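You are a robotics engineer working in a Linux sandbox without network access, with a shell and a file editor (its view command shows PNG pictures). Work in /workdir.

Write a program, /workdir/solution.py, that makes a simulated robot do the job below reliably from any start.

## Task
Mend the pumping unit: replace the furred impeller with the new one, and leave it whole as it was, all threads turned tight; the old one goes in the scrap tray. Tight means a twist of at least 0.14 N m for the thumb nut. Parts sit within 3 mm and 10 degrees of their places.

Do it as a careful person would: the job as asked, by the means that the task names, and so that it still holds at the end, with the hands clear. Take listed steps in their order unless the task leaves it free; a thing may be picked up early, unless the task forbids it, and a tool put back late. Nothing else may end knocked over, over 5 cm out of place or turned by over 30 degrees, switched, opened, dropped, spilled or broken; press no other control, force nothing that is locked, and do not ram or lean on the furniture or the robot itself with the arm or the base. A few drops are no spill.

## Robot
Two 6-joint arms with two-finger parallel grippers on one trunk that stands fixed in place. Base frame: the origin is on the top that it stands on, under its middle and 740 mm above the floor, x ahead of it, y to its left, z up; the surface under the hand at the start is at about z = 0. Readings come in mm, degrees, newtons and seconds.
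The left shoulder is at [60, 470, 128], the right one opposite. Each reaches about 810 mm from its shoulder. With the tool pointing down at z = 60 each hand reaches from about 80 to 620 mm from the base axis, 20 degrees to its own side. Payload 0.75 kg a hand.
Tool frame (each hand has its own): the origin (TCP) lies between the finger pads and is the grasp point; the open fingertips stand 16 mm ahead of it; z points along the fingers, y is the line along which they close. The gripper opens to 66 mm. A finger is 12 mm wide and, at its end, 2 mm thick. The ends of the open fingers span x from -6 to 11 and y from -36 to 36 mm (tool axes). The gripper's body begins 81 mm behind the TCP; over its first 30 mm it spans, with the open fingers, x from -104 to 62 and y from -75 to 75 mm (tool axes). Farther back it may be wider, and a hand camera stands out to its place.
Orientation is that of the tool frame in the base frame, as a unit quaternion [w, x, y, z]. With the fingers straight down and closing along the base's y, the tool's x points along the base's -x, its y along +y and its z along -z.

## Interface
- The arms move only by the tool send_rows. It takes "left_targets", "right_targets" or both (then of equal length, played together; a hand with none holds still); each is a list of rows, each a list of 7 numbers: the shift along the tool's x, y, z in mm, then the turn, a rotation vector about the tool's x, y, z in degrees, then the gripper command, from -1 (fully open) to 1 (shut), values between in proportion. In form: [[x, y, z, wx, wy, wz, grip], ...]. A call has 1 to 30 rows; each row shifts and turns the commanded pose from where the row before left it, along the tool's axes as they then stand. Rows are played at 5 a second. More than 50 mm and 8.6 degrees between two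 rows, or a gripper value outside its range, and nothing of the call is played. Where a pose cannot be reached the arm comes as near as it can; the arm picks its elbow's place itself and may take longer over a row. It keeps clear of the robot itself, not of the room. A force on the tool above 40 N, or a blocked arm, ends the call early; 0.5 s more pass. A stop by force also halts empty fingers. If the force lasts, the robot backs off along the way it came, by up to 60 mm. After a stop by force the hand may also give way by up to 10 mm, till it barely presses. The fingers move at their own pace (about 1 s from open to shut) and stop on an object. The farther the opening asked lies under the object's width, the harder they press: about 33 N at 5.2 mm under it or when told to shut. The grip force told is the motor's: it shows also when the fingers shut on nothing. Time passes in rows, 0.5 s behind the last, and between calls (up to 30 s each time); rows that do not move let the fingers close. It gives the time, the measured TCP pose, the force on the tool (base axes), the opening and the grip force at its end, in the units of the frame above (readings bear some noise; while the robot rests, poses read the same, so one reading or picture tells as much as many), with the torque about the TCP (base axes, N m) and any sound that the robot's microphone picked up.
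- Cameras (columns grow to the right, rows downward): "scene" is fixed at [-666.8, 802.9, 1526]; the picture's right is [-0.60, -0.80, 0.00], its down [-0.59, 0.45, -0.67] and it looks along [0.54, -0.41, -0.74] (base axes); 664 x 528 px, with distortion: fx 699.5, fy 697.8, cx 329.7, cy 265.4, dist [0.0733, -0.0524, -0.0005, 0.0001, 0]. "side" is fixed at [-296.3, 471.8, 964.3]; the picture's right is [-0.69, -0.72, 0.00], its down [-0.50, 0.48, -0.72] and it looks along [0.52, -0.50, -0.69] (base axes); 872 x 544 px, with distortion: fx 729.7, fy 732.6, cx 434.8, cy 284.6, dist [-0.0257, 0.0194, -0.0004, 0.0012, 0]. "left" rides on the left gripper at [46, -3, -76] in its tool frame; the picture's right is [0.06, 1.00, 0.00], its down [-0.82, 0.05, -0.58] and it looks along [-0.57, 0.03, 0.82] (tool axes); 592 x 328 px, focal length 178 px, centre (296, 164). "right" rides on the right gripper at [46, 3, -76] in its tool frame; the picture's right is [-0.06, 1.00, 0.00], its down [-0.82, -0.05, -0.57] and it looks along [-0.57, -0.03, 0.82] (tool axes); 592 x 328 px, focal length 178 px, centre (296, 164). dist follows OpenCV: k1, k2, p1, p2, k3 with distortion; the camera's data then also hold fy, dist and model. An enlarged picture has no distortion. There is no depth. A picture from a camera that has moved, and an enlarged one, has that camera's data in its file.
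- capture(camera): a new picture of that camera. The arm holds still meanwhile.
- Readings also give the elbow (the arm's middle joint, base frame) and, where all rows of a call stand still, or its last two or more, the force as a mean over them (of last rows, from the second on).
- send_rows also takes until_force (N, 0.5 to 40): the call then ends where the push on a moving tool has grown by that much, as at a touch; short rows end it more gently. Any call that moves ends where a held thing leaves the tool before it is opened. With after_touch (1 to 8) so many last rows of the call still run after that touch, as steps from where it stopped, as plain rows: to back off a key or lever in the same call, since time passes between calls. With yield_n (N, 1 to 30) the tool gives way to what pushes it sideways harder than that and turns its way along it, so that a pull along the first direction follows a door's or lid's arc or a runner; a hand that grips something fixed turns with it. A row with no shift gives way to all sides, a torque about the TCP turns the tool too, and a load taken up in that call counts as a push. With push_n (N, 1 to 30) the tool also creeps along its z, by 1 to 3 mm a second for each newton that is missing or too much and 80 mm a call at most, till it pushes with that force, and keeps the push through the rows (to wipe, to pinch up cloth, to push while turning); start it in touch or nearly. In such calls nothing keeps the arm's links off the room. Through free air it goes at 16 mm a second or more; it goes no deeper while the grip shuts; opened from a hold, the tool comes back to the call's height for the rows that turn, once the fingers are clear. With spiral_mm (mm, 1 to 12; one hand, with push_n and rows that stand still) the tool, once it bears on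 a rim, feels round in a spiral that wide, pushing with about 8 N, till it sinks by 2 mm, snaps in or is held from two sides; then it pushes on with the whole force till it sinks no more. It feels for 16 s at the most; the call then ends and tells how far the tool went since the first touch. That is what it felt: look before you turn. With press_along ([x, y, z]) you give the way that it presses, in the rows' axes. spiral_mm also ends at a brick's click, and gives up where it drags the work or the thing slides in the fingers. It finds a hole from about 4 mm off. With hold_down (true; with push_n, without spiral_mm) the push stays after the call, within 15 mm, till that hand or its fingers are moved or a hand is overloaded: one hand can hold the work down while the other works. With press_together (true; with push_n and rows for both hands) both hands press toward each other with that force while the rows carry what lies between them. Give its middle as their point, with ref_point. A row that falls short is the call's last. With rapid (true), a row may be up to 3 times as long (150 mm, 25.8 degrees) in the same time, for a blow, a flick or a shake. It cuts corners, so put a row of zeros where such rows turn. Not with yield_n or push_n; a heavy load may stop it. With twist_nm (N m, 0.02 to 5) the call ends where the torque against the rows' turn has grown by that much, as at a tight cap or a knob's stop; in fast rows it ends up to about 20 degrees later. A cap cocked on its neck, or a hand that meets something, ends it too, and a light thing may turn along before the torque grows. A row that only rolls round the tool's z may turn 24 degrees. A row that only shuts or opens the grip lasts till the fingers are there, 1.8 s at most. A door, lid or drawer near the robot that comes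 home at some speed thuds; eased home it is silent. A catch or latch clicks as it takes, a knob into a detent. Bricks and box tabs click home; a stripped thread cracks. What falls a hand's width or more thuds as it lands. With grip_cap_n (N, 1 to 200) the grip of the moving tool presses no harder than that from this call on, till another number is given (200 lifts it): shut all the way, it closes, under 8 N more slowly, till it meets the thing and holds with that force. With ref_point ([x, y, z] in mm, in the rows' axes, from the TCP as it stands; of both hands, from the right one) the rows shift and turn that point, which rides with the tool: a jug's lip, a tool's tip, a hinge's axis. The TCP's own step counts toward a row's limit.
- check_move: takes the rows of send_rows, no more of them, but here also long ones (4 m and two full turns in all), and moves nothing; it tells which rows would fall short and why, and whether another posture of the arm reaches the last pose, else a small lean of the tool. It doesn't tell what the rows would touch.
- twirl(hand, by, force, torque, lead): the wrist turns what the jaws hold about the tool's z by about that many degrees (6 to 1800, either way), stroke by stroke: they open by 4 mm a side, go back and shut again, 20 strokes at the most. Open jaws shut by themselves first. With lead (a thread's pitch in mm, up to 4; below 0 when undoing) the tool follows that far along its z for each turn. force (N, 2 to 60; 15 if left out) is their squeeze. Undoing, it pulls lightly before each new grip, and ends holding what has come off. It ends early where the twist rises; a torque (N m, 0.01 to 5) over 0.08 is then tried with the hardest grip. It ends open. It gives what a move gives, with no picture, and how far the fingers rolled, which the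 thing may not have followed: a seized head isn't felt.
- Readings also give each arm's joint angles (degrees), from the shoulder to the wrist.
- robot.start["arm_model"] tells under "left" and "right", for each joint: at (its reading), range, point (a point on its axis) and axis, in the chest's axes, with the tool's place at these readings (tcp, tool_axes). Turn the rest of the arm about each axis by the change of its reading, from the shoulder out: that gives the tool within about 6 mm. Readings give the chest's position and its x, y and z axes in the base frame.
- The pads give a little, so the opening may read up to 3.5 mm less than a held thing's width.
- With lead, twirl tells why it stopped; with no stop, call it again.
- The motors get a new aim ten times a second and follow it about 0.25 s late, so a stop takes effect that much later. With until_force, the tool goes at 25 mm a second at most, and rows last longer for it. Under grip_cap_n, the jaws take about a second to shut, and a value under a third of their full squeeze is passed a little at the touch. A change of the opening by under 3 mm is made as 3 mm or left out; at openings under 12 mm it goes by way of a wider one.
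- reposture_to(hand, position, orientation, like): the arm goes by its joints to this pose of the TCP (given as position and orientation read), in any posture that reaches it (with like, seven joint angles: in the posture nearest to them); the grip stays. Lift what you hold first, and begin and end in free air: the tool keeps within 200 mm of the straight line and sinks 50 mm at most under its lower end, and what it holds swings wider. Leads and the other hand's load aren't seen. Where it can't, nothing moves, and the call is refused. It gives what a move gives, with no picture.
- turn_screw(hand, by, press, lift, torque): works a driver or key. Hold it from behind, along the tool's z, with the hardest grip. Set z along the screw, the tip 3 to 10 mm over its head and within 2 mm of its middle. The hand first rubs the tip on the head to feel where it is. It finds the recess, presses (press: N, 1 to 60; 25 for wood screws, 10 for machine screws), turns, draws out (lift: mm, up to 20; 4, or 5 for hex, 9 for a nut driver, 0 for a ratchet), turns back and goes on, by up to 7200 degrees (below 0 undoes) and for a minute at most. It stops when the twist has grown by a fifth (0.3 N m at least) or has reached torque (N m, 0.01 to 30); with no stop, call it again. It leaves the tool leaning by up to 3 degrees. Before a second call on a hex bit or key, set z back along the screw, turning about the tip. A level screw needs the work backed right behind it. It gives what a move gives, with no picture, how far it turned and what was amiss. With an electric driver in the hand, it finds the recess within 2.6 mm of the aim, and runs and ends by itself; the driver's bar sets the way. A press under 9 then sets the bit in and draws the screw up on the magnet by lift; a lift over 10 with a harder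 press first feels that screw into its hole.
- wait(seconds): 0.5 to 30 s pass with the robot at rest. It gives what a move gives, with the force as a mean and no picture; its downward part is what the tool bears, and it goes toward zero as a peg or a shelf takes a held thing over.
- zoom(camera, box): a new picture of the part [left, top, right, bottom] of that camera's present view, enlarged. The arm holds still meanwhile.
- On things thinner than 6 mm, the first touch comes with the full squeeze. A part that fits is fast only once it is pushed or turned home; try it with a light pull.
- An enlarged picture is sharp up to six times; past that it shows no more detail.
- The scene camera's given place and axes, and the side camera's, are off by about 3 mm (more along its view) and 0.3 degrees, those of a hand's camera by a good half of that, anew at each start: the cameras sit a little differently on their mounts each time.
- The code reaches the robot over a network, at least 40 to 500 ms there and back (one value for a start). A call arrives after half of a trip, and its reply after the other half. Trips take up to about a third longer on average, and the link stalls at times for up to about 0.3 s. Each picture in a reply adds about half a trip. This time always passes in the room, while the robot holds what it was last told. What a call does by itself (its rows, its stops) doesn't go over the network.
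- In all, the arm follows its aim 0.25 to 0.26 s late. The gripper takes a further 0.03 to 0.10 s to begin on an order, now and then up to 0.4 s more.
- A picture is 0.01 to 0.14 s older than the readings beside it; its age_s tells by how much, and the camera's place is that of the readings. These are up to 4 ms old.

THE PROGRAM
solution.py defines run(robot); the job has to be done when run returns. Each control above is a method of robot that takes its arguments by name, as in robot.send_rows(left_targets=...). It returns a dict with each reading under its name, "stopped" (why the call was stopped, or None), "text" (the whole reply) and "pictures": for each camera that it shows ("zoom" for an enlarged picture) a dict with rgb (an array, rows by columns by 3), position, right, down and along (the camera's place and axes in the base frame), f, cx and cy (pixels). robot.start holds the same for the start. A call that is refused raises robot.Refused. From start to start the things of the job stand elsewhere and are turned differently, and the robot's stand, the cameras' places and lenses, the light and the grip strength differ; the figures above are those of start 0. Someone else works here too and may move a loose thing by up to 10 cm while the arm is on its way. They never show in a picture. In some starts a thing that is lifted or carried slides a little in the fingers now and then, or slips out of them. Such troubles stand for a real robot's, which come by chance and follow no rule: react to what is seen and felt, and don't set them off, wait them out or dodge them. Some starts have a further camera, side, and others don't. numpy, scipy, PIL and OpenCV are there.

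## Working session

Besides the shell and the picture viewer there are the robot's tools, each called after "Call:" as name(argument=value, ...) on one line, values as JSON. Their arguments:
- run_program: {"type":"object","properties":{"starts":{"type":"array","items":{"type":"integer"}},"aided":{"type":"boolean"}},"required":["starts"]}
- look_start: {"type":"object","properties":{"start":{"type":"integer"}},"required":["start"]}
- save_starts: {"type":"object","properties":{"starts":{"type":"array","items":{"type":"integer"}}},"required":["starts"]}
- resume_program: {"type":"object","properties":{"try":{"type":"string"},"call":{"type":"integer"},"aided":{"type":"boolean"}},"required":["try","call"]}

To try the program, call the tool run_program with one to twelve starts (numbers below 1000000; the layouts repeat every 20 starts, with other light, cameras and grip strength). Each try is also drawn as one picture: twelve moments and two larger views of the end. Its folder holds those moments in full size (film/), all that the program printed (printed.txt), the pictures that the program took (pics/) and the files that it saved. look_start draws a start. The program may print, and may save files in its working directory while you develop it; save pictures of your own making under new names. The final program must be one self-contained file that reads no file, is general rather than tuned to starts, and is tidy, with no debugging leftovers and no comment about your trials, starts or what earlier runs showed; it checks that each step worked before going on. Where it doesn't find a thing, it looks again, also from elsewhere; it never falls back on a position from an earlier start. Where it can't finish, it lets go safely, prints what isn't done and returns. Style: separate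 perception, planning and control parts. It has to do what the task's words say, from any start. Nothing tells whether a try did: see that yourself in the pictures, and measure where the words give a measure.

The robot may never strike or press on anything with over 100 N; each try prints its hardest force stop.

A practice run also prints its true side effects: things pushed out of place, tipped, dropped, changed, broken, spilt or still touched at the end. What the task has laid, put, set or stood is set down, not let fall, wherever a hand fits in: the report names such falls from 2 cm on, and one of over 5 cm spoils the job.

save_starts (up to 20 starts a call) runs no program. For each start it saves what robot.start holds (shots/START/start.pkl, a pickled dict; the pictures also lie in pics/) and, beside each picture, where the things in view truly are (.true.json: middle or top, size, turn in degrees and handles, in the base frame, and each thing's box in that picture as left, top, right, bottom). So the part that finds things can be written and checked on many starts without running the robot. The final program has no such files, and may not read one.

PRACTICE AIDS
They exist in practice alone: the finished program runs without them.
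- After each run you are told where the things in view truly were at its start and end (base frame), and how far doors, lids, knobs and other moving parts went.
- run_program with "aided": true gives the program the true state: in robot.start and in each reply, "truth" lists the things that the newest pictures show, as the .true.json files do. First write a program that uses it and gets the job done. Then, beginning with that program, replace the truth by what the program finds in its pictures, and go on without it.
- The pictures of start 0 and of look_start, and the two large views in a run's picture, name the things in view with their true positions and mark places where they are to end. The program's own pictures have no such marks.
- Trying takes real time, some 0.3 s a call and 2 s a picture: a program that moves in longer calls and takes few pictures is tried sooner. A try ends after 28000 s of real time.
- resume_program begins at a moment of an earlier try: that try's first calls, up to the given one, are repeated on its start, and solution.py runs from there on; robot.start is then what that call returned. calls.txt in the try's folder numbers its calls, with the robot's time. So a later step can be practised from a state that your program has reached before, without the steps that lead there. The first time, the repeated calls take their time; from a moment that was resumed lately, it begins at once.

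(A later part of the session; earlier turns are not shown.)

```bash
cd /workdir; cat src/d_finding.py
```

```text
# ----------------------------------------------------------------------------
# Perception: finding and measuring things
# ----------------------------------------------------------------------------

TABLE_XS, TABLE_YS = (0.0, 560.0), (-520.0, 520.0)


def table_places(step, margin=0.0):
    return level_grid(*(np.arange(low - margin, high + margin, step) for low, high in (TABLE_XS, TABLE_YS)))


def merits(views, edges, poses, reach, least):
    """How well the views together show these edges in each pose; 0 unless one of them scores `least`."""
    scores = np.array([pose_scores(view, edges, poses, reach) for view in views])
    return np.where(scores.max(0) > least, (np.maximum(scores, 0) ** 2).sum(0), 0)


def likely_places(views, thing, places, count=1):
    """Those of the places at which the views best show a round patch like the thing."""
    places = places.reshape(-1, 3)
    outline = circle(thing.radius, thing.rim, thing.colour, 16)
    merit = merits(views, outline, poses_at(places, np.eye(4)), thing.blur, 0.35)
    found = []
    while len(found) < count and merit.max() > 0:
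        found.append(places[merit.argmax()])
        merit[level_distance(places, found[-1]) < thing.radius] = 0
    return found


def find_leaflet(views):
    """The pose of the face of the leaflet, which leans on its stand and faces the robot; or None."""
    face, places = turned(LEAFLET_FACE, UP * -90), table_places(16)
    for turns, reach, least in ((steps_within(40, 8), 20, 0.2), (steps_within(8, 2), 8, 0.35)):
        poses = np.vstack([poses_at(places, turned(face, UP * turn)) for turn in turns])
        merit = merits(views, leaflet_edges(), poses, reach, least)
        face, places = poses[merit.argmax()], level_grid(steps_within(24, 4), steps_within(24, 4))
    return face if merit.max() > 0 else None


def measure_mount(view, opening):
    """The camera's true pose in the tool frame, from the fingers in a view posed in that frame."""
    fit = best_fit(fit_model(view, partial(finger_edges, opening), make_pose(shift), [3, 3, 3, 0.01, 0.01, 0.01], [5, 3, 1.5, 1])
                   for shift in itertools.product((-3, 0, 3), repeat=3))
    return inverse(fit.pose) @ view.pose if fit.good else view.pose


def measure_pump(view, guess, turn=6.0):
    """The whole pump, in a picture whose camera may be some degrees off."""
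    plate = 188.0
    top = measure(view, partial(raised, strainer_edges, 134), guess, [12, 12, 6, 0.5, 0.5, 0.1], 5, plate).pose
    turns = itertools.product(steps_within(8, 1.6), steps_within(8, 1.6), steps_within(turn, min(6, turn / 2)))
    starts = best_poses(view, whole_pump_edges, top, [(0, 0, 0, *turn) for turn in turns], 7, plate, 3)
    return best_fit(fit_model(view, whole_pump_edges, start, [8, 8, 6, 4, 4, 4], [7, 4, 2, 1], plate) for start in starts)


def find_pump(view):
    """The whole pump's pose in any picture that shows it well, or None."""
    strainer = make_things()[0]
    for place in likely_places([view], strainer, table_places(10) + UP * strainer.seat, count=2):
        fit = measure_pump(view, upright(place - UP * strainer.seat), turn=90)
        if fit.share > 0.7 and fit.count > 70:
            return fit.pose
    return None


def stood_up(pump, eye):
    """The pump upright on the table, with its top on the same line of sight."""
    ray = transform(pump, UP * PUMP_TOP) - eye
    top = eye + ray * (PUMP_TOP - eye[2]) / ray[2]
    return upright(top - UP * PUMP_TOP, yaw_of(pump))


def measure_part(view, part, guess, shift, tilt):
    """A part near the guess. Only a square hole shows how it is turned."""
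    slack = [*shift, *tilt, 0.01]
    return measure(view, part.model, guess, slack, 2.0, part.height / 2)


def measure_key(view, part, fit):
    """The fit of an impeller again, with its turn."""
    def model(eye):
        return part.model(eye) + key_edges(eye)

    turns = [nudged(fit.pose, [0, 0, 0, 0, 0, turn]) for turn in steps_within(45, 2.5)]
    scores = [pose_scores(view, edges_in(view, key_edges, pose), [pose], 1.0)[0] for pose in turns]
    keyed = fit_model(view, model, turns[np.argmax(scores)], [1, 1, 1, 1, 1, 3], [1.2, 0.8, 0.6], part.height / 2)
    contrast = match_edges(view, keyed.pose, edges_in(view, key_edges, keyed.pose), 0.6)[2]
    return keyed if np.sum(contrast > 0.03) > 0.45 * np.isfinite(contrast).sum() else Fit(fit.pose)


def shows_fur(view, pose):
    """Whether the impeller in this pose is the brown one."""
    rings = np.array([circle(radius, 3, WARM, 24).points for radius in (16, 19, 22)])
    return np.nanmedian(view.shades(transform(pose, rings)) @ WARM) > 0.33


def measure_tray(view, tray, guess):
    changes = itertools.product(steps_within(24, 8), steps_within(24, 8), [0], [0], [0], steps_within(90, 10))
    starts = best_poses(view, tray.model, guess, changes, 10, count=3)
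    return best_fit(fit_model(view, tray.model, start, [10, 10, 2, 0.3, 0.3, 8], [10, 6, 4, 2]) for start in starts)


def measure_on_table(view, thing, guess):
    """A thing that should stand on the table within a centimetre or so of the guess."""
    if isinstance(thing, Tray):
        return measure_tray(view, thing, guess)
    fit = measure_part(view, thing, guess, [5, 5, 1.5], [0.5, 0.5])
    if not (thing.keyed and fit.good):
        return fit
    return measure_key(view, thing, fit) if shows_fur(view, fit.pose) == thing.furred else Fit(guess)


def measure_on_pump(view, part, seat):
    """A part that is in line with the shaft, at home or above it."""
    guesses = [shifted(seat, UP * rise) for rise in np.arange(0, part.entry - part.seat + 4, 3)]
    fit = best_fit(fit_model(view, part.model, guess, [0.3, 0.3, 3, 1, 1, 0.01], [2, 1.2, 0.7], part.height / 2) for guess in guesses)
    return measure_key(view, part, fit) if part.keyed and fit.good else fit


def measure_held(view, part, guess, tool):
    """A part between the fingers, where it may have slid or swung in their plane."""
    turn = upright((0, 0, 0), yaw_of(tool) - yaw_of(guess))
    fit = measure_part(view, part, guess @ turn, [2, 0.7, 1.5], [0.7, part.radius / 12])
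    fit.pose = fit.pose @ inverse(turn)
    return measure_key(view, part, fit) if part.keyed and fit.good else fit


def fit_body(view, part, guess, reach):
    """A part that may lie any way, and whose edges are all near those of the guess."""
    return fit_model(view, part.body_edges, guess, [2 * reach] * 3 + [10, 10, 0.01], np.array([3.5, 2, 1.2]) * part.rough, part.height / 2)


def measure_body(view, part, guess, reach):
    """The same, off the guess by about `reach` mm: first its outline, then all of it."""
    outlines = [fit_model(view, part.body_outline, guess, [2 * reach] * 3 + [turn, turn, 0.01], np.geomspace(reach, 1.5, 3), part.height / 2)
                for turn in (0.2, 15)]
    return best_fit(fit_body(view, part, outline.pose, reach) for outline in outlines)


def fits_round(view, part, guess):
    """Fits from a grid of starts that are turned like the guess; the part's shadow misleads these less."""
    step = part.radius / 7
    return [fit_body(view, part, start, step) for start in poses_at(level_grid(*[np.arange(-2, 3) * step] * 2), guess)]


def tinted_share(view, part, points):
    """How many of a 2-D array of points show the part's tint."""
    return np.mean(np.linalg.norm(view.shades(points)[..., 1:3] - part.tint, axis=-1) < 0.22)


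def measure_fallen(view, part, guess):
    """A part that lies any way near the guess; the ways in which it can rest are likelier."""
    def merit(fit):
        inside = 0.75 * edges_in(view, part.body_outline, fit.pose).points + 0.25 * UP * part.height / 2
        if not fit.count or tinted_share(view, part, transform(fit.pose, inside[None])) < 0.35:
            return 0.0
        oddities = [np.abs(tilt_of(fit.pose) - np.array(part.rests)).min() > 12, abs(part.lowest(fit.pose)) > 10]
        return fit.strength * fit.share * 0.88 ** sum(oddities)

    def placed(turn):
        return make_pose(middle - turn @ UP * part.height / 2, turn)

    middle = part.middle(guess)
    nearby = middle + level_grid(steps_within(16, 2), steps_within(16, 2))
    if tinted_share(view, part, nearby) < 0.05:
        return Fit(guess)
    middle = next((place + UP * part.rim for place in likely_places([view], part, nearby - UP * part.rim)), middle)
    fits = [fit for start in (guess, placed(np.eye(3)), placed(rotation([180, 0, 0]))) for fit in fits_round(view, part, start)]
    turns = [rotation(tilt * heading(way)) for tilt in range(0, 181, 30)
             for way in np.linspace(0, 360, 1 + int(11 * np.sin(np.radians(tilt))), endpoint=False)]
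    for reach in (part.radius / 2.5, part.radius / 5):
        fits += [measure_body(view, part, placed(turn), reach) for turn in turns]
        fits = sorted(fits, key=merit, reverse=True)[:3]
        middle = part.middle(fits[0].pose)
    fit = max(fits + [measure_body(view, part, part.flipped(fit.pose), part.radius / 8) for fit in fits], key=merit)
    if part.streaked and not is_right_way_round(view, part, fit.pose):
        fit.pose = part.flipped(fit.pose)
    return fit if merit(fit) else Fit(guess)


def is_right_way_round(view, nut, pose):
    """Whether the nut's top is where the pose has it. Only its top shows streaks, and only if it is seen well."""
    sight = angle_between(view.eye - nut.middle(pose), pose[:3, 2])
    if abs(sight - 90) < 16:
        return pose[:3, 2] @ nut.pose[:3, 2] > 0
    rings = np.array([circle(radius, nut.height * (sight < 90), LIGHT, 120).points for radius in (6.5, 7.5, 8.5)])
    light = view.shades(transform(pose, rings)).mean(0) @ LIGHT
    streaks = np.linalg.norm(np.fft.rfft(np.nan_to_num(light - np.roll(light, 3)))[16:23]) / 120
    return (streaks > 0.014) == (sight < 90)


def bare_table(views, places):
    """Which of a 2-D array of places some view shows as bare table."""
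    bare = np.zeros(places.shape[:2], bool)
    for view in views:
        shades = view.shades(places)
        grey = (np.abs(shades[..., 1]) < 0.13) & (np.abs(shades[..., 2]) < 0.06)
        if grey.sum() > 200:
            light = shades[..., 0] - np.median(shades[..., 0][grey])
            bare |= ndimage.binary_opening(grey & (light > -0.45) & (light < 0.25), np.ones((3, 3)))
    return bare


def calibrated(kinematics, sightings, pump):
    """The arm's model, corrected so that the pump lies where the hand's camera saw it.

    A sighting is the joints' readings and the pump's pose in the tool frame.
    """
    lift = make_pose(UP * PUMP_TOP)
    usual = np.array([15, 15, 5, 2, 0.7, 0.7, 2, 2, 3])

    def misses(errors):
        arm = kinematics.corrected(errors[:3], errors[3:])
        rows = [errors / usual]
        for joints, seen in sightings:
            doubt = np.linalg.norm((seen @ lift)[:3, 3]) / 200 + 0.3
            rows.append(difference(arm.forward(joints) @ seen @ lift, pump @ lift) / np.repeat([doubt, 0.2], 3))
        return np.concatenate(rows)

    errors = least_squares(misses, np.zeros(9), x_scale=usual).x
    return kinematics.corrected(errors[:3], errors[3:])
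```

```bash
cd /workdir; cat src/e_planning.py src/f_control.py
```

```text
# ----------------------------------------------------------------------------
# Planning: room on the table, and ways to hold the hand
# ----------------------------------------------------------------------------

PUMP_SLABS = [(65, 95, 0, 20), (42, 72, 0, 56), (0, 0, 51, 134), (0, 62, 9, 150), (0, 0, 46, 203)]
PUMP_DRUMS = [(0, 36, 0, 142), (32, 36.5, 0, RIM_HEIGHT), (0, 3, 0, 175)]  # what the last slab really holds
BOARD_HEIGHT, DISC_HEIGHT = 17.7, 144.8
MAST_SLABS = [(0, 0, 62, 70), (0, 0, 35, 600)]
UNKNOWN_HEIGHT = 270.0
TRAVEL_CLEARANCE, LOOKOUT_HEIGHT = 215.0, 305.0
PINCH_APPROACH = 40.0


def slab_distance(points, pose, slab):
    half_x, half_y, rounding, height = slab
    local = transform(inverse(pose), points)
    level = np.linalg.norm(np.maximum(np.abs(local[..., :2]) - [half_x, half_y], 0), axis=-1) - rounding
    return np.hypot(np.maximum(level, 0), np.maximum(local[..., 2] - height, 0))


def drum_distance(points, pose, drum):
    bore, radius, bottom, top = drum
    local = transform(inverse(pose), points)
    level, height = np.linalg.norm(local[..., :2], axis=-1), local[..., 2]
    return np.hypot(np.clip(level, bore, radius) - level, np.clip(height, bottom, top) - height)


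def slab_corners(pose, slab):
    half_x, half_y, rounding, height = slab
    rings = [circle(rounding, z, LIGHT, 12, (x, y)).points
             for x in (-half_x, half_x) for y in (-half_y, half_y) for z in (0, height)]
    return transform(pose, np.vstack(rings))


def arm_spheres(kinematics, joints, opening=None):
    """Middles and radii of balls that fill the hand and the forearm, and the fingers if their opening is given."""
    balls = [(50, 0, -78, 14), (-55, 0, -112, 25), (-80, 0, -105, 27), (0, 0, -140, 35), (0, 0, -190, 40)]
    for side in (1, -1):
        balls += [(0, side * y, -92, 22) for y in (18, 55)]
        if opening:
            balls += [(3, side * (opening / 2 + out), z, radius) for out, z, radius in ((4, 10, 8), (10, -20, 18), (12, -55, 22))]
    balls = np.array(balls, float)
    tool, points, _ = kinematics.chain(joints)
    forearm = points[4] + np.outer([0.2, 0.4, 0.6], points[2] - points[4])
    return np.vstack([transform(tool, balls[:, :3]), forearm]), np.r_[balls[:, 3], 45, 45, 45]


def pinch_opening(width):
    return min(width + 9, FULL_OPENING)


def lookout(kinematics, target, stand_off=0.0, height=LOOKOUT_HEIGHT, farthest=500.0, aside=0.0):
    """A pose of the hand short of the target and aside of it, as seen from the shoulder."""
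    yaw = kinematics.outward_yaw(target)
    distance = np.clip(level_distance(target, kinematics.shoulder) - stand_off, 200, farthest)
    swing = -np.copysign(np.degrees(aside / distance), yaw)
    place = kinematics.shoulder * [1, 1, 0] + heading(yaw + swing) * distance + UP * height
    return kinematics.within_reach(pointing_down(place, yaw + swing / 2), spare=18)


class Table:
    """What stands on the table: pump, mast, leaflet, the loose things, and whatever else isn't bare."""

    STEP = 5.0

    def __init__(self, pump, things):
        self.pump, self.things, self.leaflet = pump, things, None
        self.places = table_places(self.STEP)
        self.bare = np.zeros(self.places.shape[:2], bool)
        self.room = np.zeros(self.places.shape[:2])

    def fixtures(self):
        leaflet = [] if self.leaflet is None else [(self.leaflet, LEAFLET_SLAB)]
        return [(self.pump, slab) for slab in PUMP_SLABS] + [(np.eye(4), slab) for slab in MAST_SLABS] + leaflet

    def solids(self, but=()):
        loose = [thing for thing in self.things if thing not in but and thing.lies_about]
        return self.fixtures() + [(thing.pose, slab) for thing in loose for slab in thing.slabs()]

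    def masked(self, view, above=0.0):
        """The view, with what the fixtures hide marked as hidden; the pump only if it is higher than `above`."""
        view = copy.copy(view)
        view.blocked = view.blocked.copy()
        for pose, (half_x, half_y, rounding, height) in self.fixtures():
            if pose is not self.pump or height > above:
                view.block(slab_corners(pose, (half_x, half_y, rounding, min(height, view.eye[2] - 60))))
        return view

    def learn(self, views):
        self.bare |= bare_table([self.masked(view) for view in views], self.places)
        known = self.clearance(self.places) < 30
        self.room = ndimage.distance_transform_edt(np.pad(self.bare | known, 1))[1:-1, 1:-1] * self.STEP

    def clearance(self, points, but=()):
        return np.min([slab_distance(points, *solid) for solid in self.solids(but)], axis=0)

    def unknown_clearance(self, points):
        cells = np.moveaxis(points[..., :2] - self.places[0, 0, :2], -1, 0) / self.STEP
        level = ndimage.map_coordinates(self.room, cells, order=1, mode="nearest")
        return np.hypot(level, np.maximum(points[..., 2] - UNKNOWN_HEIGHT, 0))

    def open_places(self, thing):
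        """Where a thing may stand."""
        places = table_places(max(4.0, 0.7 * thing.blur)).reshape(-1, 3)
        return places[self.clearance(places, but=self.things) > 0.7 * thing.radius]

    def hand_merit(self, kinematics, tool, opening, but):
        """Room round the arm counts for a pose of the tool, and roll and lean against it."""
        joints = kinematics.reaching(tool)
        if joints is None or kinematics.spare_reach(shifted(tool, UP * 50)) < 12:
            return -np.inf
        middles, radii = arm_spheres(kinematics, joints, opening)
        room = np.min(self.clearance(middles, but) - radii)
        doubtful = np.min(self.unknown_clearance(middles) - radii)
        merit = min(room, 25) + 0.3 * min(doubtful, 25) - 0.04 * abs(joints[5]) - 0.4 * lean_of(tool)
        return merit if room > 6 else -np.inf

    def best_hand(self, kinematics, tools, opening, but, drawbacks=0.0):
        merit = np.array([self.hand_merit(kinematics, tool, opening, but) for tool in tools]) - drawbacks
        return tools[merit.argmax()] if np.isfinite(merit.max()) else None

    def best_grasp(self, kinematics, part, leans=(0,), pose=None):
        """A grasp of the part, or None; on an impeller the fingers had better go between the vanes."""
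        pose = part.pose if pose is None else pose
        ways = np.array(list(itertools.product(range(0, 360, 15), leans)))
        tools = [part.grasp(yaw_of(pose) + yaw, lean, pose) for yaw, lean in ways]
        drawbacks = 0.15 * part.keyed * np.abs(wrap(ways[:, 0] - 45, 90))
        return self.best_hand(kinematics, tools, part.gape, [part], drawbacks)

    def best_release(self, kinematics, part, hold, place, container=None):
        """The pose in which to leave the held part at this place."""
        tools = [upright(place, yaw) @ inverse(hold) for yaw in range(0, 360, 15)]
        tool = self.best_hand(kinematics, tools, part.gape, [part, container])
        return None if tool is None else tool @ hold

    def free_spots(self, part, arms):
        """Bare places where each of these arms can grip the part, the handiest first. Righting it takes more room."""
        places = self.places[::3, ::3].reshape(-1, 3)
        room = np.minimum(self.clearance(places, [part]), self.unknown_clearance(places)) - part.radius
        reach = np.array([level_distance(places, arm.shoulder) for arm in arms])
        wanted, spacing = (100, 60) if part.lost else (max(30, 75 - part.radius), 25)
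        cost = (level_distance(places, self.pump[:3, 3]) + 0.8 * reach.max(0) + 3 * np.maximum(0, 260 - reach.min(0))
                + 8 * np.maximum(0, wanted - room))
        cost[(room < 15) | (reach.max(0) > 580)] = np.inf
        while np.isfinite(cost.min()):
            place = places[cost.argmin()]
            cost[level_distance(places, place) < spacing] = np.inf
            if all(self.best_grasp(arm, part, pose=upright(place)) is not None for arm in arms):
                yield place

    # Parts that have fallen

    def support(self, places):
        """The height at which something lies that falls on these places."""
        on_board = slab_distance(places * [1, 1, 0], self.pump, PUMP_SLABS[0]) == 0
        return np.where(level_distance(places, self.pump[:3, 3]) < 40, DISC_HEIGHT, BOARD_HEIGHT * on_board)

    def likely_falls(self, views, part, near=None):
        """The middles of patches like the part on the pump, and on its board and the table."""
        places = table_places(max(4.0, 0.7 * part.blur), margin=100).reshape(-1, 3)
        places = places if near is None else places[level_distance(places, near) < 220]
        places[:, 2] = self.support(places)
        found = []
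        for above, keep, count in ((np.inf, places[:, 2] > 100, 2), (100, places[:, 2] < 100, 3)):
            if keep.any():
                found += likely_places([self.masked(view, above) for view in views], part, places[keep], count)
        return [place + UP * part.rim for place in found]

    def rested(self, part, fit, eye):
        """The fit, slid along the line of sight onto the table or the board, or up out of the pump; a bad one if it is sunk deep."""
        middle, lowest = part.middle(fit.pose), part.lowest(fit.pose)
        support = self.support(middle)
        on_pump = support > BOARD_HEIGHT
        gap = lowest - support if on_pump or lowest > support / 2 else lowest
        if gap < -17:
            return Fit(fit.pose)
        slide = (middle - eye) * gap / (eye - middle)[2]
        return replace(fit, pose=shifted(fit.pose, slide)) if gap < (0 if on_pump else 10) else fit

    def gauges(self, part):
        """For each solid near a fallen part, and for the part itself, a function that gives points' distance from it."""
        parts = [thing for thing in self.things if isinstance(thing, Part) and thing.pose is not None]
        trays = [thing for thing in self.things if isinstance(thing, Tray) and thing.holds(part)]
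        slabs = [solid for solid in self.solids(but=parts + trays) if solid[1] is not PUMP_SLABS[-1]]
        drums = [(self.pump, drum) for drum in PUMP_DRUMS] + [(other.pose, drum) for other in parts for drum in other.solids()]
        gauges = [partial(slab_distance, pose=pose, slab=slab) for pose, slab in slabs]
        gauges += [partial(drum_distance, pose=pose, drum=drum) for pose, drum in drums] + [lambda points: points[..., 2]]
        return [gauge for gauge in gauges if gauge(part.middle(part.pose)) < part.radius + 45]

    def close_look(self, kinematics, part, pose):
        """A pose of the open hand just over a fallen part, or None."""
        ways = np.array(list(itertools.product((50, 90, 130), range(0, 360, 30))))
        tools = [pointing_down(part.middle(pose) + UP * (1.5 * part.radius + rise), yaw) for rise, yaw in ways]
        return self.best_hand(kinematics, tools, FULL_OPENING, [part], 0.3 * ways[:, 0])

    def leaning_merit(self, kinematics, tool, part):
        """Like `hand_merit`, for a hand that may lean far over, without its fingers but with its way up."""
        clear = backed_off(tool, PINCH_APPROACH)
        high = at_height(straightened(clear), max(clear[2, 3], TRAVEL_CLEARANCE + FINGERTIP))
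        merits = []
        for pose in [tool] + [kinematics.within_reach(leaned_toward(clear, high, share)) for share in (0, 0.3, 0.6)]:
            joints = kinematics.reaching(pose)
            if joints is None or kinematics.spare_reach(pose) < 9 or joints[4] < 15 or abs(joints[3]) > 85:
                return -np.inf
            middles, radii = arm_spheres(kinematics, joints)
            room = np.min(self.clearance(middles, [part]) - radii)
            if min(room, np.min(middles[:, 2] - radii)) < 9:
                return -np.inf
            merits.append(min(room, 25) - 0.04 * abs(joints[5]) - 0.1 * abs(joints[3]))
        return min(merits)

    def best_pinch(self, kinematics, part):
        """The tool's pose and the width to grip a fallen part, if it can be so that the hand can right it; or None."""
        plans, gauges, righting = [], self.gauges(part), 0.6 if part.lowest(part.pose) < 10 else 0.05
        for width, grips, holds in part.pinches():
            tools, holds = part.pose @ grips[holds > 1.9], holds[holds > 1.9]
            if len(tools) and lean_of(tools[0]) < 66 and abs(tools[0, 2, 1]) < 0.6:
                points = finger_points(pinch_opening(width)) @ tools[0, :3, :3].T + tools[:, None, :3, 3]
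                room = np.min([gauge(points) for gauge in gauges], axis=(0, 2))
                merit = np.where(room > 0.3, 4 * np.minimum(room, 2.5) + 2.5 * holds, -np.inf)
                skew = abs(angle_between(grips[0, :3, 1], UP) - 90)
                lean_to_right = part.radius / 2 + (36 if grips[0, 2, 0] > 0 else 44)
                awkwardness = part.awkwardness(max(lean_of(grips[0]) - lean_to_right, skew))
                merit -= 0.2 * (lean_of(tools[0]) + min(skew, 90 - skew)) + 20 * abs(tools[0, 2, 1]) + righting * awkwardness
                plans.append((merit.max(), tools[merit.argmax()], width))
        for merit, tool, width in sorted(plans, key=lambda plan: -plan[0]):
            if merit > -np.inf and self.leaning_merit(kinematics, tool, part) > -np.inf:
                return tool, width
        return None

    def best_righting(self, kinematics, part, hold):
        """The tool's pose that sets the held part on a bare spot as nearly upright as can be; or None."""
        poses = [part.lying(rotation([0, 180 + lean, 0]) @ hold[:3, :3]) for lean in sorted(range(-65, 66, 5), key=abs)]
        poses.sort(key=lambda pose: round(part.awkwardness(tilt_of(pose))))
        for pose, place in itertools.product(poses, itertools.islice(self.free_spots(part, [kinematics]), 12)):
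            tool = pose @ inverse(hold)
            rise = max(0, 0.5 - transform(tool, finger_points(30))[:, 2].min())
            if (lean_of(tool) < 35 or tilt_of(pose) > 18) and rise < 5:
                tools = [upright(place + UP * rise, yaw) @ tool for yaw in range(0, 360, 15)]
                merit = [self.leaning_merit(kinematics, tool, part) for tool in tools]
                if max(merit) > -np.inf:
                    return tools[np.argmax(merit)]
        return None


# ----------------------------------------------------------------------------
# Control: one arm with its gripper and camera
# ----------------------------------------------------------------------------


class Trouble(Exception):
    """A step didn't work."""


class Arm:
    """Poses are true ones, as far as `model` is calibrated.

    The joints are soft and have friction, so the arm keeps track of their `aim` and lets it lead.
    """

    USUAL_LEAD = np.array([0.1, 0.8, 0.33, 0.1, 0.11, 0.1])  # degrees by which a moving joint trails
    GIVE = np.array([0, 0.58, 0.32, 0, 0.54, 0])  # degrees for each N m within the friction
    LOADED_GIVE = np.array([1.3, 0.25, 0.22, 0.7, 1.2, 5.0])  # and beyond it
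    TORQUE_BIAS = np.array([0, -0.45, -0.15, 0, 0, 0])

    def __init__(self, robot, side):
        start = robot.start
        self.robot, self.side = robot, side
        chest = pose_from_axes(start["chest position"], start["chest axes"])
        self.nominal = self.model = Kinematics(start["arm_model"][side], chest)
        self.grip, self.lead = -1.0, self.USUAL_LEAD
        self.held = self.hold = None  # a part, and its pose in the tool frame
        self.span = 0.0  # the opening when the fingers last shut
        self.snapped = False  # since the fingers last shut
        self.read(start)
        self.aim = self.joints
        self.estimate_aim()
        picture = start["pictures"][side]
        self.camera = View(picture, inverse(self.nominal.forward(self.joints)) @ camera_pose(picture))
        self.mount = measure_mount(self.camera, self.opening)

    # Senses

    def read(self, reply):
        def reading(name):
            return np.array(reply[f"{self.side}_{name}"], float)

        turn = Rotation.from_quat(np.roll(reading("orientation"), -1)).as_matrix()
        self.joints = self.nominal.solve(make_pose(reading("position"), turn), self.nominal.joints_from(reading("joint angles")))
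        self.force = reading("mean force" if f"{self.side}_mean force" in reply else "contact_force")
        self.torque, self.opening = reading("ft_torque"), float(reading("opening"))
        self.snapped |= "snap" in (reply.get("heard") or "")

    @property
    def pose(self):
        return self.model.forward(self.joints)

    @property
    def twist(self):
        """The torque with which the wrist tightens."""
        return -self.torque @ self.nominal.forward(self.joints)[:3, 2]

    @property
    def held_pose(self):
        return self.pose @ self.hold

    def release(self):
        """Notes where the held part leaves the hand, and returns it."""
        part = self.held
        part.pose, self.held = self.held_pose, None
        return part

    def joint_torques(self):
        slopes = self.nominal.jacobian(self.joints)
        moment = self.torque - np.cross(self.nominal.forward(self.joints)[:3, 2] * self.nominal.hand_length / 1000, self.force)
        return -np.degrees(slopes[:3].T @ self.force) / 1000 - slopes[3:].T @ moment - self.TORQUE_BIAS

    def look(self, around=None, margin=10.0):
        """A view from the hand's camera, enlarged about these points if there are any."""
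        self.camera.pose = self.pose @ self.mount
        if around is None:
            view = View(self.robot.capture(camera=self.side)["pictures"][self.side], self.camera.pose)
            self.camera.grey = view.grey
        else:
            reply = self.robot.zoom(camera=self.side, box=self.camera.box_around(around, margin))
            view = View(reply["pictures"]["zoom"], self.camera.pose, self.camera.grey)
        for side in (1, -1):
            view.block(transform(self.pose, finger_bulk(self.opening, side)), 0.01)
        return view

    # Rows

    def send(self, rows, **options):
        """Plays rows of shifts and turns; tells whether a stop cut them short."""
        for some in np.array_split(np.array(rows, float), (len(rows) + 29) // 30):
            aim = self.nominal.forward(self.aim)
            for row in some:
                aim = nudged(aim, row)
            self.aim = self.nominal.solve(aim, self.aim)
            targets = [[*row, self.grip] for row in some.tolist()]
            reply = self.robot.send_rows(**{f"{self.side}_targets": targets}, **options)
            self.read(reply)
            if reply["stopped"]:
                self.read(self.robot.wait(seconds=0.5))
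                self.aim = self.joints
            if self.held and self.opening < self.span / 2:
                part = self.release()
                part.lost = True
                raise Trouble(f"the {part.name} slipped out of the fingers")
            if reply["stopped"]:
                return True
        return False

    def play(self, aims, pause=4):
        rows, last = [], self.aim
        for aim in aims:
            whole = difference(self.nominal.forward(aim), self.nominal.forward(last))
            count = int(max(np.linalg.norm(whole[:3]) / 42, np.linalg.norm(whole[3:]) / 8)) + 1
            poses = [self.nominal.forward(joints) for joints in np.linspace(last, aim, count + 1)]
            steps = [inverse(start) @ end for start, end in zip(poses, poses[1:])]
            rows += [[*step[:3, 3], *rotation_vector(step)] for step in steps]
            last = aim
        return self.send(rows + [np.zeros(6)] * pause)

    def estimate_aim(self, trust=1.0):
        """In free air the motors' torques tell how far the aim leads."""
        tracked = np.clip(self.aim - self.joints, -self.lead, self.lead)
        felt = self.joints + np.where(self.GIVE > 0, self.GIVE * self.joint_torques(), tracked)
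        self.aim = self.aim + trust * (felt - self.aim)

    # Moves in free air

    def path_to(self, goal, step):
        """Joints along a straight line, with the wrist rolling the way that its range allows."""
        start, goal = self.pose, self.model.within_reach(goal)
        travel = self.model.solve(goal, self.joints) - self.joints
        turn = abs(travel[5] - travel[0]) + angle_between(start[:3, 2], goal[:3, 2])
        path = [self.joints]
        for share in np.linspace(0, 1, int(max(np.linalg.norm((goal - start)[:3, 3]) / step, turn / 7, 1)) + 2)[1:]:
            path.append(self.model.solve(self.model.within_reach(leaned_toward(start, goal, share)), path[-1]))
        return np.c_[np.array(path)[:, :5], np.linspace(self.joints[5], self.model.solve(goal, path[-1])[5], len(path))]

    def move(self, goal, step=36.0, touching=False):
        """Goes straight to the goal by `step` mm a row."""
        path = self.path_to(goal, step)
        lead, aims = self.aim - self.joints, []
        for before, joints in zip(path, path[1:]):
            lead = np.clip(lead + 4 * (joints - before), -self.lead, self.lead)
            aims.append(joints + lead)
        if self.play(aims):
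            raise Trouble("the arm met something on its way")
        if not touching:
            self.estimate_aim()
            trailed = (self.GIVE > 0) & (np.abs(path[-1] - path[len(path) // 2]) > 1)
            lead = np.clip(np.abs(self.aim - self.joints), 0.4 * self.USUAL_LEAD, 2 * self.USUAL_LEAD)
            self.lead = np.where(trailed, 0.4 * self.lead + 0.6 * lead, self.lead)

    def travel(self, goal):
        """Up, across above everything near the pump without leaning, and down."""
        start, end = straightened(self.pose), straightened(goal)
        hangs = [pose[2, 3] - self.held.lowest(pose @ self.hold) for pose in (start, end) if self.held]
        height = TRAVEL_CLEARANCE + max([FINGERTIP, *hangs])
        if level_distance(start[:3, 3], end[:3, 3]) > 20 or start[2, 3] < PUMP_TOP:
            for pose in (start, end):
                if pose[2, 3] < height - 5:
                    self.move(at_height(pose, height))
        if np.abs(difference(goal, self.pose)).max() > 3:
            self.move(goal)

    def settle(self, goal, tolerance):
        """Closes in on the goal as far as that goes without the shoulder, which has the most friction."""
        weights, used = np.array([1, 1, 0.5, 0.6, 0.6, 0]), [0, 2, 4]
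        for _ in range(6):
            slopes = self.model.jacobian(self.joints) * weights[:, None]
            step = np.zeros(6)
            step[used] = np.linalg.lstsq(slopes[:, used], difference(goal, self.pose) * weights, rcond=None)[0]
            if np.linalg.norm(slopes @ step) < tolerance:
                return
            self.play([self.joints + 0.85 * step + np.clip(3 * step, -self.lead, self.lead)], pause=3)
            self.estimate_aim(0.5)

    def come_down(self, goal, tolerance=1.0):
        if self.pose[2, 3] > goal[2, 3] + 8:
            self.move(shifted(goal, UP), step=6)
        for _ in range(2):
            miss = difference(goal, self.pose)
            if abs(miss[2]) > 2.2 or np.linalg.norm(miss[3:5]) > 1.8:
                self.move(goal, step=2)
        self.settle(goal, tolerance)

    # Moves in touch

    def set_opening(self, opening):
        if self.grip != 1 - 2 * opening / FULL_OPENING:
            self.grip = 1 - 2 * opening / FULL_OPENING
            self.send([np.zeros(6)])

    def shut(self, force=200):
        self.grip, self.snapped = 1.0, False
        self.send([np.zeros(6)], grip_cap_n=force)
        self.send([np.zeros(6)] * 3)
        self.span = self.opening

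    def relax(self):
        """Takes the load off the joints."""
        self.play(np.linspace(self.aim, self.joints, 3)[1:], pause=2)

    def roll(self, angle, step=24.0, advance=0.0, **options):
        count = int(abs(angle) / step) + 1
        return self.send([np.array([0, 0, advance, 0, 0, angle]) / count] * count + [np.zeros(6)] * 2, **options)

    def strain(self, goal, limit, rise):
        """Pulls or pushes along the goal's upright axis, harder by `rise` newtons a step, up to `limit`.

        Tells whether the tool has got to the goal's height, or the held part has snapped home.
        """
        sign, moved = np.sign(goal[2, 3] - self.pose[2, 3]), 0.0
        for _ in range(45):
            if self.snapped or sign * (self.pose[2, 3] - goal[2, 3]) > 0:
                return True
            height, slopes = self.pose[2, 3], self.model.jacobian(self.joints)
            harder = rise * np.degrees(slopes[2]) / 1000 * self.LOADED_GIVE
            along = moved * np.linalg.solve(slopes, [0, 0, 1, 0, 0, 0])
            back_in_line = 0.6 * (self.model.solve(at_height(goal, height), self.joints) - self.joints)
            stopped = self.play([self.aim + sign * (harder + along) + back_in_line])
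            moved = np.clip(sign * (self.pose[2, 3] - height), 0, 2)
            if stopped or (-sign * self.force[2] > limit and moved < 0.6):
                break
        return False
```

```bash
cd /workdir; sed -n 1,330p src/g_job.py
```

```text
# ----------------------------------------------------------------------------
# Control: looking about, and handling loose things
# ----------------------------------------------------------------------------

LEANS = (0, 8, -8, 16, -16, 24, -24)


class Bench:
    """Both arms and what they know of the table. The main arm is the one nearer to the pump."""

    def __init__(self, robot, things):
        self.robot = robot
        self.arms = [Arm(robot, side) for side in ("right", "left")]
        self.things = things
        self.table = self.main = self.helper = None
        self.sightings = {arm: [] for arm in self.arms}
        self.views = []

    @property
    def pump(self):
        return self.table.pump

    def rest(self, arm):
        goal = pointing_down([230, arm.nominal.shoulder[1], 330])
        if np.linalg.norm(difference(goal, arm.pose)[:3]) > 30:
            arm.move(at_height(arm.pose, max(arm.pose[2, 3], LOOKOUT_HEIGHT)))
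            arm.move(goal)

    def use(self, arm):
        for other in self.arms:
            if other is not arm:
                self.rest(other)
        return arm

    def arm_for(self, place):
        if level_distance(place, self.main.model.shoulder) < 560:
            return self.main
        return min(self.arms, key=lambda arm: level_distance(place, arm.model.shoulder))

    def fixed_views(self):
        cameras = [camera for camera in ("scene", "side") if camera in self.robot.start["pictures"]]
        return [View(self.robot.capture(camera=camera)["pictures"][camera]) for camera in cameras]

    # The pump, and the arms' own errors

    def survey(self):
        for arm in self.arms:
            self.rest(arm)
        self.views = self.fixed_views()
        self.table = Table(self.locate_pump(), self.things)
        toward_right = self.pump[:3, 3] - [0, 25, 0]
        self.main, self.helper = sorted(self.arms, key=lambda arm: level_distance(toward_right, arm.model.shoulder))
        self.views += self.calibrate(self.helper) + self.calibrate(self.main)
        self.table.leaflet = find_leaflet(self.views)
        self.table.learn(self.views)

    def locate_pump(self):
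        def views():
            yield from self.views
            for x, arm in itertools.product((250, 120, 380), self.arms):
                self.use(arm).move(lookout(arm.model, np.array([x, 0, 0]), 180, 340))
                yield arm.look()

        for view in views():
            pump = find_pump(view)
            if pump is not None:
                return stood_up(pump, view.eye)
        raise Trouble("the pump is nowhere to be seen")

    def add_sighting(self, arm, seen):
        if abs(wrap(yaw_of(seen) - yaw_of(self.pump))) > 90:
            seen = seen @ upright((0, 0, 0), 180)
        self.sightings[arm].append((arm.joints, inverse(arm.pose) @ seen))
        arm.model = calibrated(arm.nominal, self.sightings[arm], self.pump)

    def calibrate(self, arm):
        """Corrects the arm's model by looks at the whole pump, and returns their views."""
        looks = []
        for stand_off, height, farthest in ((170, 330, 450), (90, 290, 480), (30, 255, 490), (130, 270, 470), (60, 310, 460)):
            self.use(arm).move(lookout(arm.model, self.pump[:3, 3], stand_off, height, farthest))
            view = arm.look()
            looks.append((view, arm.joints))
            seen = find_pump(view)
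            if seen is not None:
                self.add_sighting(arm, seen)
            if len(self.sightings[arm]) == 3:
                break
        if not self.sightings[arm]:
            raise Trouble(f"the {arm.side} hand can't see the pump")
        for view, joints in looks:
            view.pose = arm.model.forward(joints) @ arm.mount
        return [view for view, _ in looks]

    def sight_pump(self, *hiding):
        """Corrects the main arm's model so that it is exact over the shaft. `hiding` is what is in the way."""
        arm, top = self.main, make_pose(UP * PUMP_TOP)
        view = arm.look(np.vstack([slab_corners(self.pump, slab) for slab in (PUMP_SLABS[0], (0, 0, 40, RIM_HEIGHT))]))
        for points in hiding:
            view.block(points, 0.015)
        fit = measure(view, open_pump_edges, self.pump, [2, 2, 2, 0.5, 0.5, 0.5], 2.5, PUMP_TOP)
        if not fit.good:
            raise Trouble("the pump doesn't look as it should")
        arm.model = arm.model.corrected((self.pump @ top - fit.pose @ top)[:3, 3])

    # Loose things

    def find(self, thing, arm=None):
        """Looks where the thing was last seen, then where pictures suggest it is, then all over."""
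        def places():
            if thing.pose is not None:
                yield thing.middle(thing.pose) * [1, 1, 0]
                self.views = self.fixed_views()
            if thing.lost:
                yield from (place for place in self.table.likely_falls(self.views, thing) if place[2] < 100)
            else:
                views = [self.table.masked(view) for view in self.views]
                yield from likely_places(views, thing, self.table.open_places(thing), count=3)
            yield from level_grid([140, 300], [0, -220, 220, -380, 380]).reshape(-1, 3)

        look_for = self.look_for_fallen if thing.lost else self.look_for
        for place in places():
            if look_for(self.use(arm or self.arm_for(place)), thing, place):
                return
        raise Trouble(f"the {thing.name} is nowhere to be seen")

    def look_for(self, arm, thing, place):
        def look(*around):
            view = arm.look(*around)
            if arm.held:
                view.block(arm.held.bulk(arm.held_pose))
            return view

        past_load = dict(stand_off=40, height=LOOKOUT_HEIGHT + 20, aside=170) if arm.held else {}
        arm.travel(lookout(arm.model, place, **past_load))
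        view = look()
        places = self.table.open_places(thing)
        places = places[level_distance(places, place) < 200]
        for spot in likely_places([self.table.masked(view)], thing, places, count=3) + [place]:
            guess = upright(spot, 0 if thing.pose is None else yaw_of(thing.pose))
            fit = measure_on_table(look(thing.bulk(guess), thing.radius / 2 + 8), thing, guess)
            if fit.good:
                thing.pose = upright(fit.pose[:3, 3] * [1, 1, 0], yaw_of(fit.pose))
                self.table.learn([view])
                return True
        return False

    def look_for_fallen(self, arm, part, place):
        """Looks the likely patches over from high up, and the best of them again from close by."""
        arm.set_opening(FULL_OPENING)
        arm.travel(lookout(arm.model, place, 30))
        fits = [self.examine(arm, part, upright(middle - UP * part.height / 2))
                for middle in self.table.likely_falls([arm.look()], part, place)]
        for fit in sorted((fit for fit in fits if fit.good), key=lambda fit: -fit.share * min(fit.strength, 70))[:2]:
            tool = self.table.close_look(arm.model, part, fit.pose)
            if tool is not None:
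                arm.travel(tool)
                fit = self.examine(arm, part, fit.pose)
            if fit.share > 0.77 and fit.count > 45 and fit.strength > 0.7 * fit.count:
                part.pose = fit.pose
                return True
        return False

    def examine(self, arm, part, guess):
        view = arm.look(part.bulk(guess), 20)
        return self.table.rested(part, measure_fallen(view, part, guess), view.eye)

    def hover(self, arm, part, tool):
        arm.set_opening(part.gape)
        arm.travel(shifted(tool, UP * part.headroom))

    def grip(self, arm, part, tool, force=200, tolerance=1.0):
        arm.come_down(tool, tolerance)
        arm.shut(min(force, part.squeeze))
        if abs(arm.opening - part.width) > 3:
            arm.set_opening(part.gape)
            part.lost = True
            raise Trouble(f"the fingers missed the {part.name}")
        arm.held, arm.hold = part, inverse(arm.pose) @ part.pose
        arm.hold[1, 3] = 0

    def pick_up(self, arm, part, leans=(0,)):
        """Takes a part from the table, after a last look at it from close by."""
        tool = self.table.best_grasp(arm.model, part, leans)
        if tool is None:
            raise Trouble(f"there is no room to grip the {part.name}")
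        self.hover(self.use(arm), part, tool)
        fit = measure_part(arm.look(part.bulk(part.pose)), part, part.pose, [3, 3, part.radius / 18], [0.5, 0.5])
        if not fit.good:
            raise Trouble(f"the {part.name} isn't where it was")
        shift = fit.pose[:3, 3] - part.place
        part.pose = shifted(part.pose, shift)
        self.grip(arm, part, shifted(tool, shift))
        arm.move(shifted(arm.pose, UP * 30), step=8)

    def measure_hold(self, arm):
        """Sees how the part lies in the fingers."""
        fit = measure_held(arm.look(arm.held.bulk(arm.held_pose)), arm.held, arm.held_pose, arm.pose)
        if fit.good:
            arm.hold = inverse(arm.pose) @ fit.pose
        return fit.good

    def let_go(self, arm):
        arm.relax()
        part = arm.release()
        arm.set_opening(part.gape)
        arm.move(shifted(arm.pose, UP * part.headroom), step=8)

    def set_down(self, arm, pose):
        """Stands the held part in this pose; tells whether it got there."""
        arm.travel(shifted(pose, UP * 35) @ inverse(arm.hold))
        self.measure_hold(arm)
        tool = pose @ inverse(arm.hold)
        arm.move(shifted(tool, UP * 5), step=7)
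        arm.move(shifted(tool, UP * -1), step=2, touching=True)
        if arm.pose[2, 3] > tool[2, 3] + 7:
            arm.move(shifted(tool, UP * 35), step=8)
            return False
        self.let_go(arm)
        return True

    def park(self, arm, users):
        """Stands the held part on a bare spot from which each of the users can take it."""
        part = arm.held
        for place in itertools.islice(self.table.free_spots(part, [user.model for user in users]), 12):
            pose = self.table.best_release(arm.model, part, arm.hold, place)
            if pose is not None and self.set_down(arm, pose):
                return
        raise Trouble(f"there is no room to set the {part.name} down")

    def fetch(self, part):
        """Gets a part from the table into the main hand, by way of a better spot if need be."""
        self.find(part)
        if self.table.best_grasp(self.main.model, part) is None:
            self.relocate(part)
            self.find(part)
        self.pick_up(self.main, part)

    def relocate(self, part):
        arm = self.pick_up_anyhow(part, [self.main, self.helper])
        self.park(arm, {arm, self.main})

    def pick_up_anyhow(self, part, arms):
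        """Takes the part with the first of these arms that can, and returns that arm."""
        for arm in arms:
            if self.table.best_grasp(arm.model, part, LEANS) is not None:
                self.pick_up(arm, part, LEANS)
                return arm
        part.lost = True
        raise Trouble(f"the {part.name} is hard to get at")

    # Parts that have fallen

    def recover(self, part):
        """Finds a fallen part, and sees to it that it stands upright, on the shaft or where it can be gripped."""
        for _ in range(8):
            self.find(part)
            if tilt_of(part.pose) < 6 and level_distance(part.place, self.pump[:3, 3]) < 4:
                part.lost = False
                return
            if tilt_of(part.pose) < 20 and part.lowest(part.pose) < 3:
                standing = upright(part.middle(part.pose) * [1, 1, 0], yaw_of(part.pose))
                if any(self.table.best_grasp(arm.model, part, LEANS, standing) is not None for arm in self.arms):
                    part.pose, part.lost = standing, False
                    return
            self.turn_up(part)
        raise Trouble(f"the {part.name} won't stand up")

    def turn_up(self, part):
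        """Moves a fallen part to a bare spot, as nearly upright as one grip allows; or else moves what hems it in."""
        for arm in (self.main, self.helper):
            plan = self.table.best_pinch(arm.model, part)
            if plan is not None:
                self.pinch(self.use(arm), part, *plan)
                return self.lay_down(arm)
        for other in self.things:
            if isinstance(other, Part) and other.lies_about and not (other.lost or other.furred):
                if level_distance(other.place, part.middle(part.pose)) < other.radius + part.radius + 40:
                    self.find(other)
                    return self.relocate(other)
        raise Trouble(f"the {part.name} is out of reach")

    def pinch(self, arm, part, tool, width):
        """Takes a part that lies any way, after a last look at it."""
        arm.set_opening(pinch_opening(width))
        arm.travel(backed_off(tool, PINCH_APPROACH))
        view = arm.look(part.bulk(part.pose))
        fit = best_fit([*fits_round(view, part, part.pose), measure_body(view, part, part.pose, 6)])
        fit = self.table.rested(part, fit, view.eye)
        if not fit.good:
            raise Trouble(f"the {part.name} isn't where it was")
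        if part.streaked and not is_right_way_round(view, part, fit.pose):
            part.pose = part.flipped(part.pose)
        arm.hold = inverse(tool) @ part.pose
        tool = shifted(tool, part.middle(fit.pose) - part.middle(part.pose))
        arm.move(backed_off(tool, 20), step=6)
        arm.move(tool, step=4)
        arm.settle(tool, 1.0)
        arm.move(backed_off(tool, -2), step=2, touching=True)
        arm.shut(part.squeeze)
        if not 0.45 * width - 2 < arm.opening < width + 4.5:
            arm.set_opening(pinch_opening(width))
            arm.move(backed_off(arm.pose, PINCH_APPROACH), step=8)
            raise Trouble(f"the fingers missed the {part.name}")
        arm.held = part
        arm.move(shifted(arm.pose, UP * 30), step=6)

    def lay_down(self, arm):
        tool = self.table.best_righting(arm.model, arm.held, arm.hold)
        if tool is None:
            raise Trouble(f"there is no room to set the {arm.held.name} down")
        arm.travel(shifted(tool, UP * 35))
        arm.move(shifted(tool, UP * 5), step=7)
        arm.move(shifted(tool, UP * -2), step=2, touching=True)
        arm.release()
        arm.set_opening(min(arm.span + 16, FULL_OPENING))
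        arm.move(backed_off(arm.pose, PINCH_APPROACH), step=8)

    def clear_hands(self):
        """Leaves both hands empty and high up."""
        for arm in self.arms:
            arm.estimate_aim()
            if arm.pose[2, 3] < TRAVEL_CLEARANCE + 20:
                arm.move(at_height(straightened(arm.pose), TRAVEL_CLEARANCE + 30), step=12)
            if arm.held and arm.held.lost:
                self.lay_down(arm)
            elif arm.held:
                self.park(arm, [arm])
```

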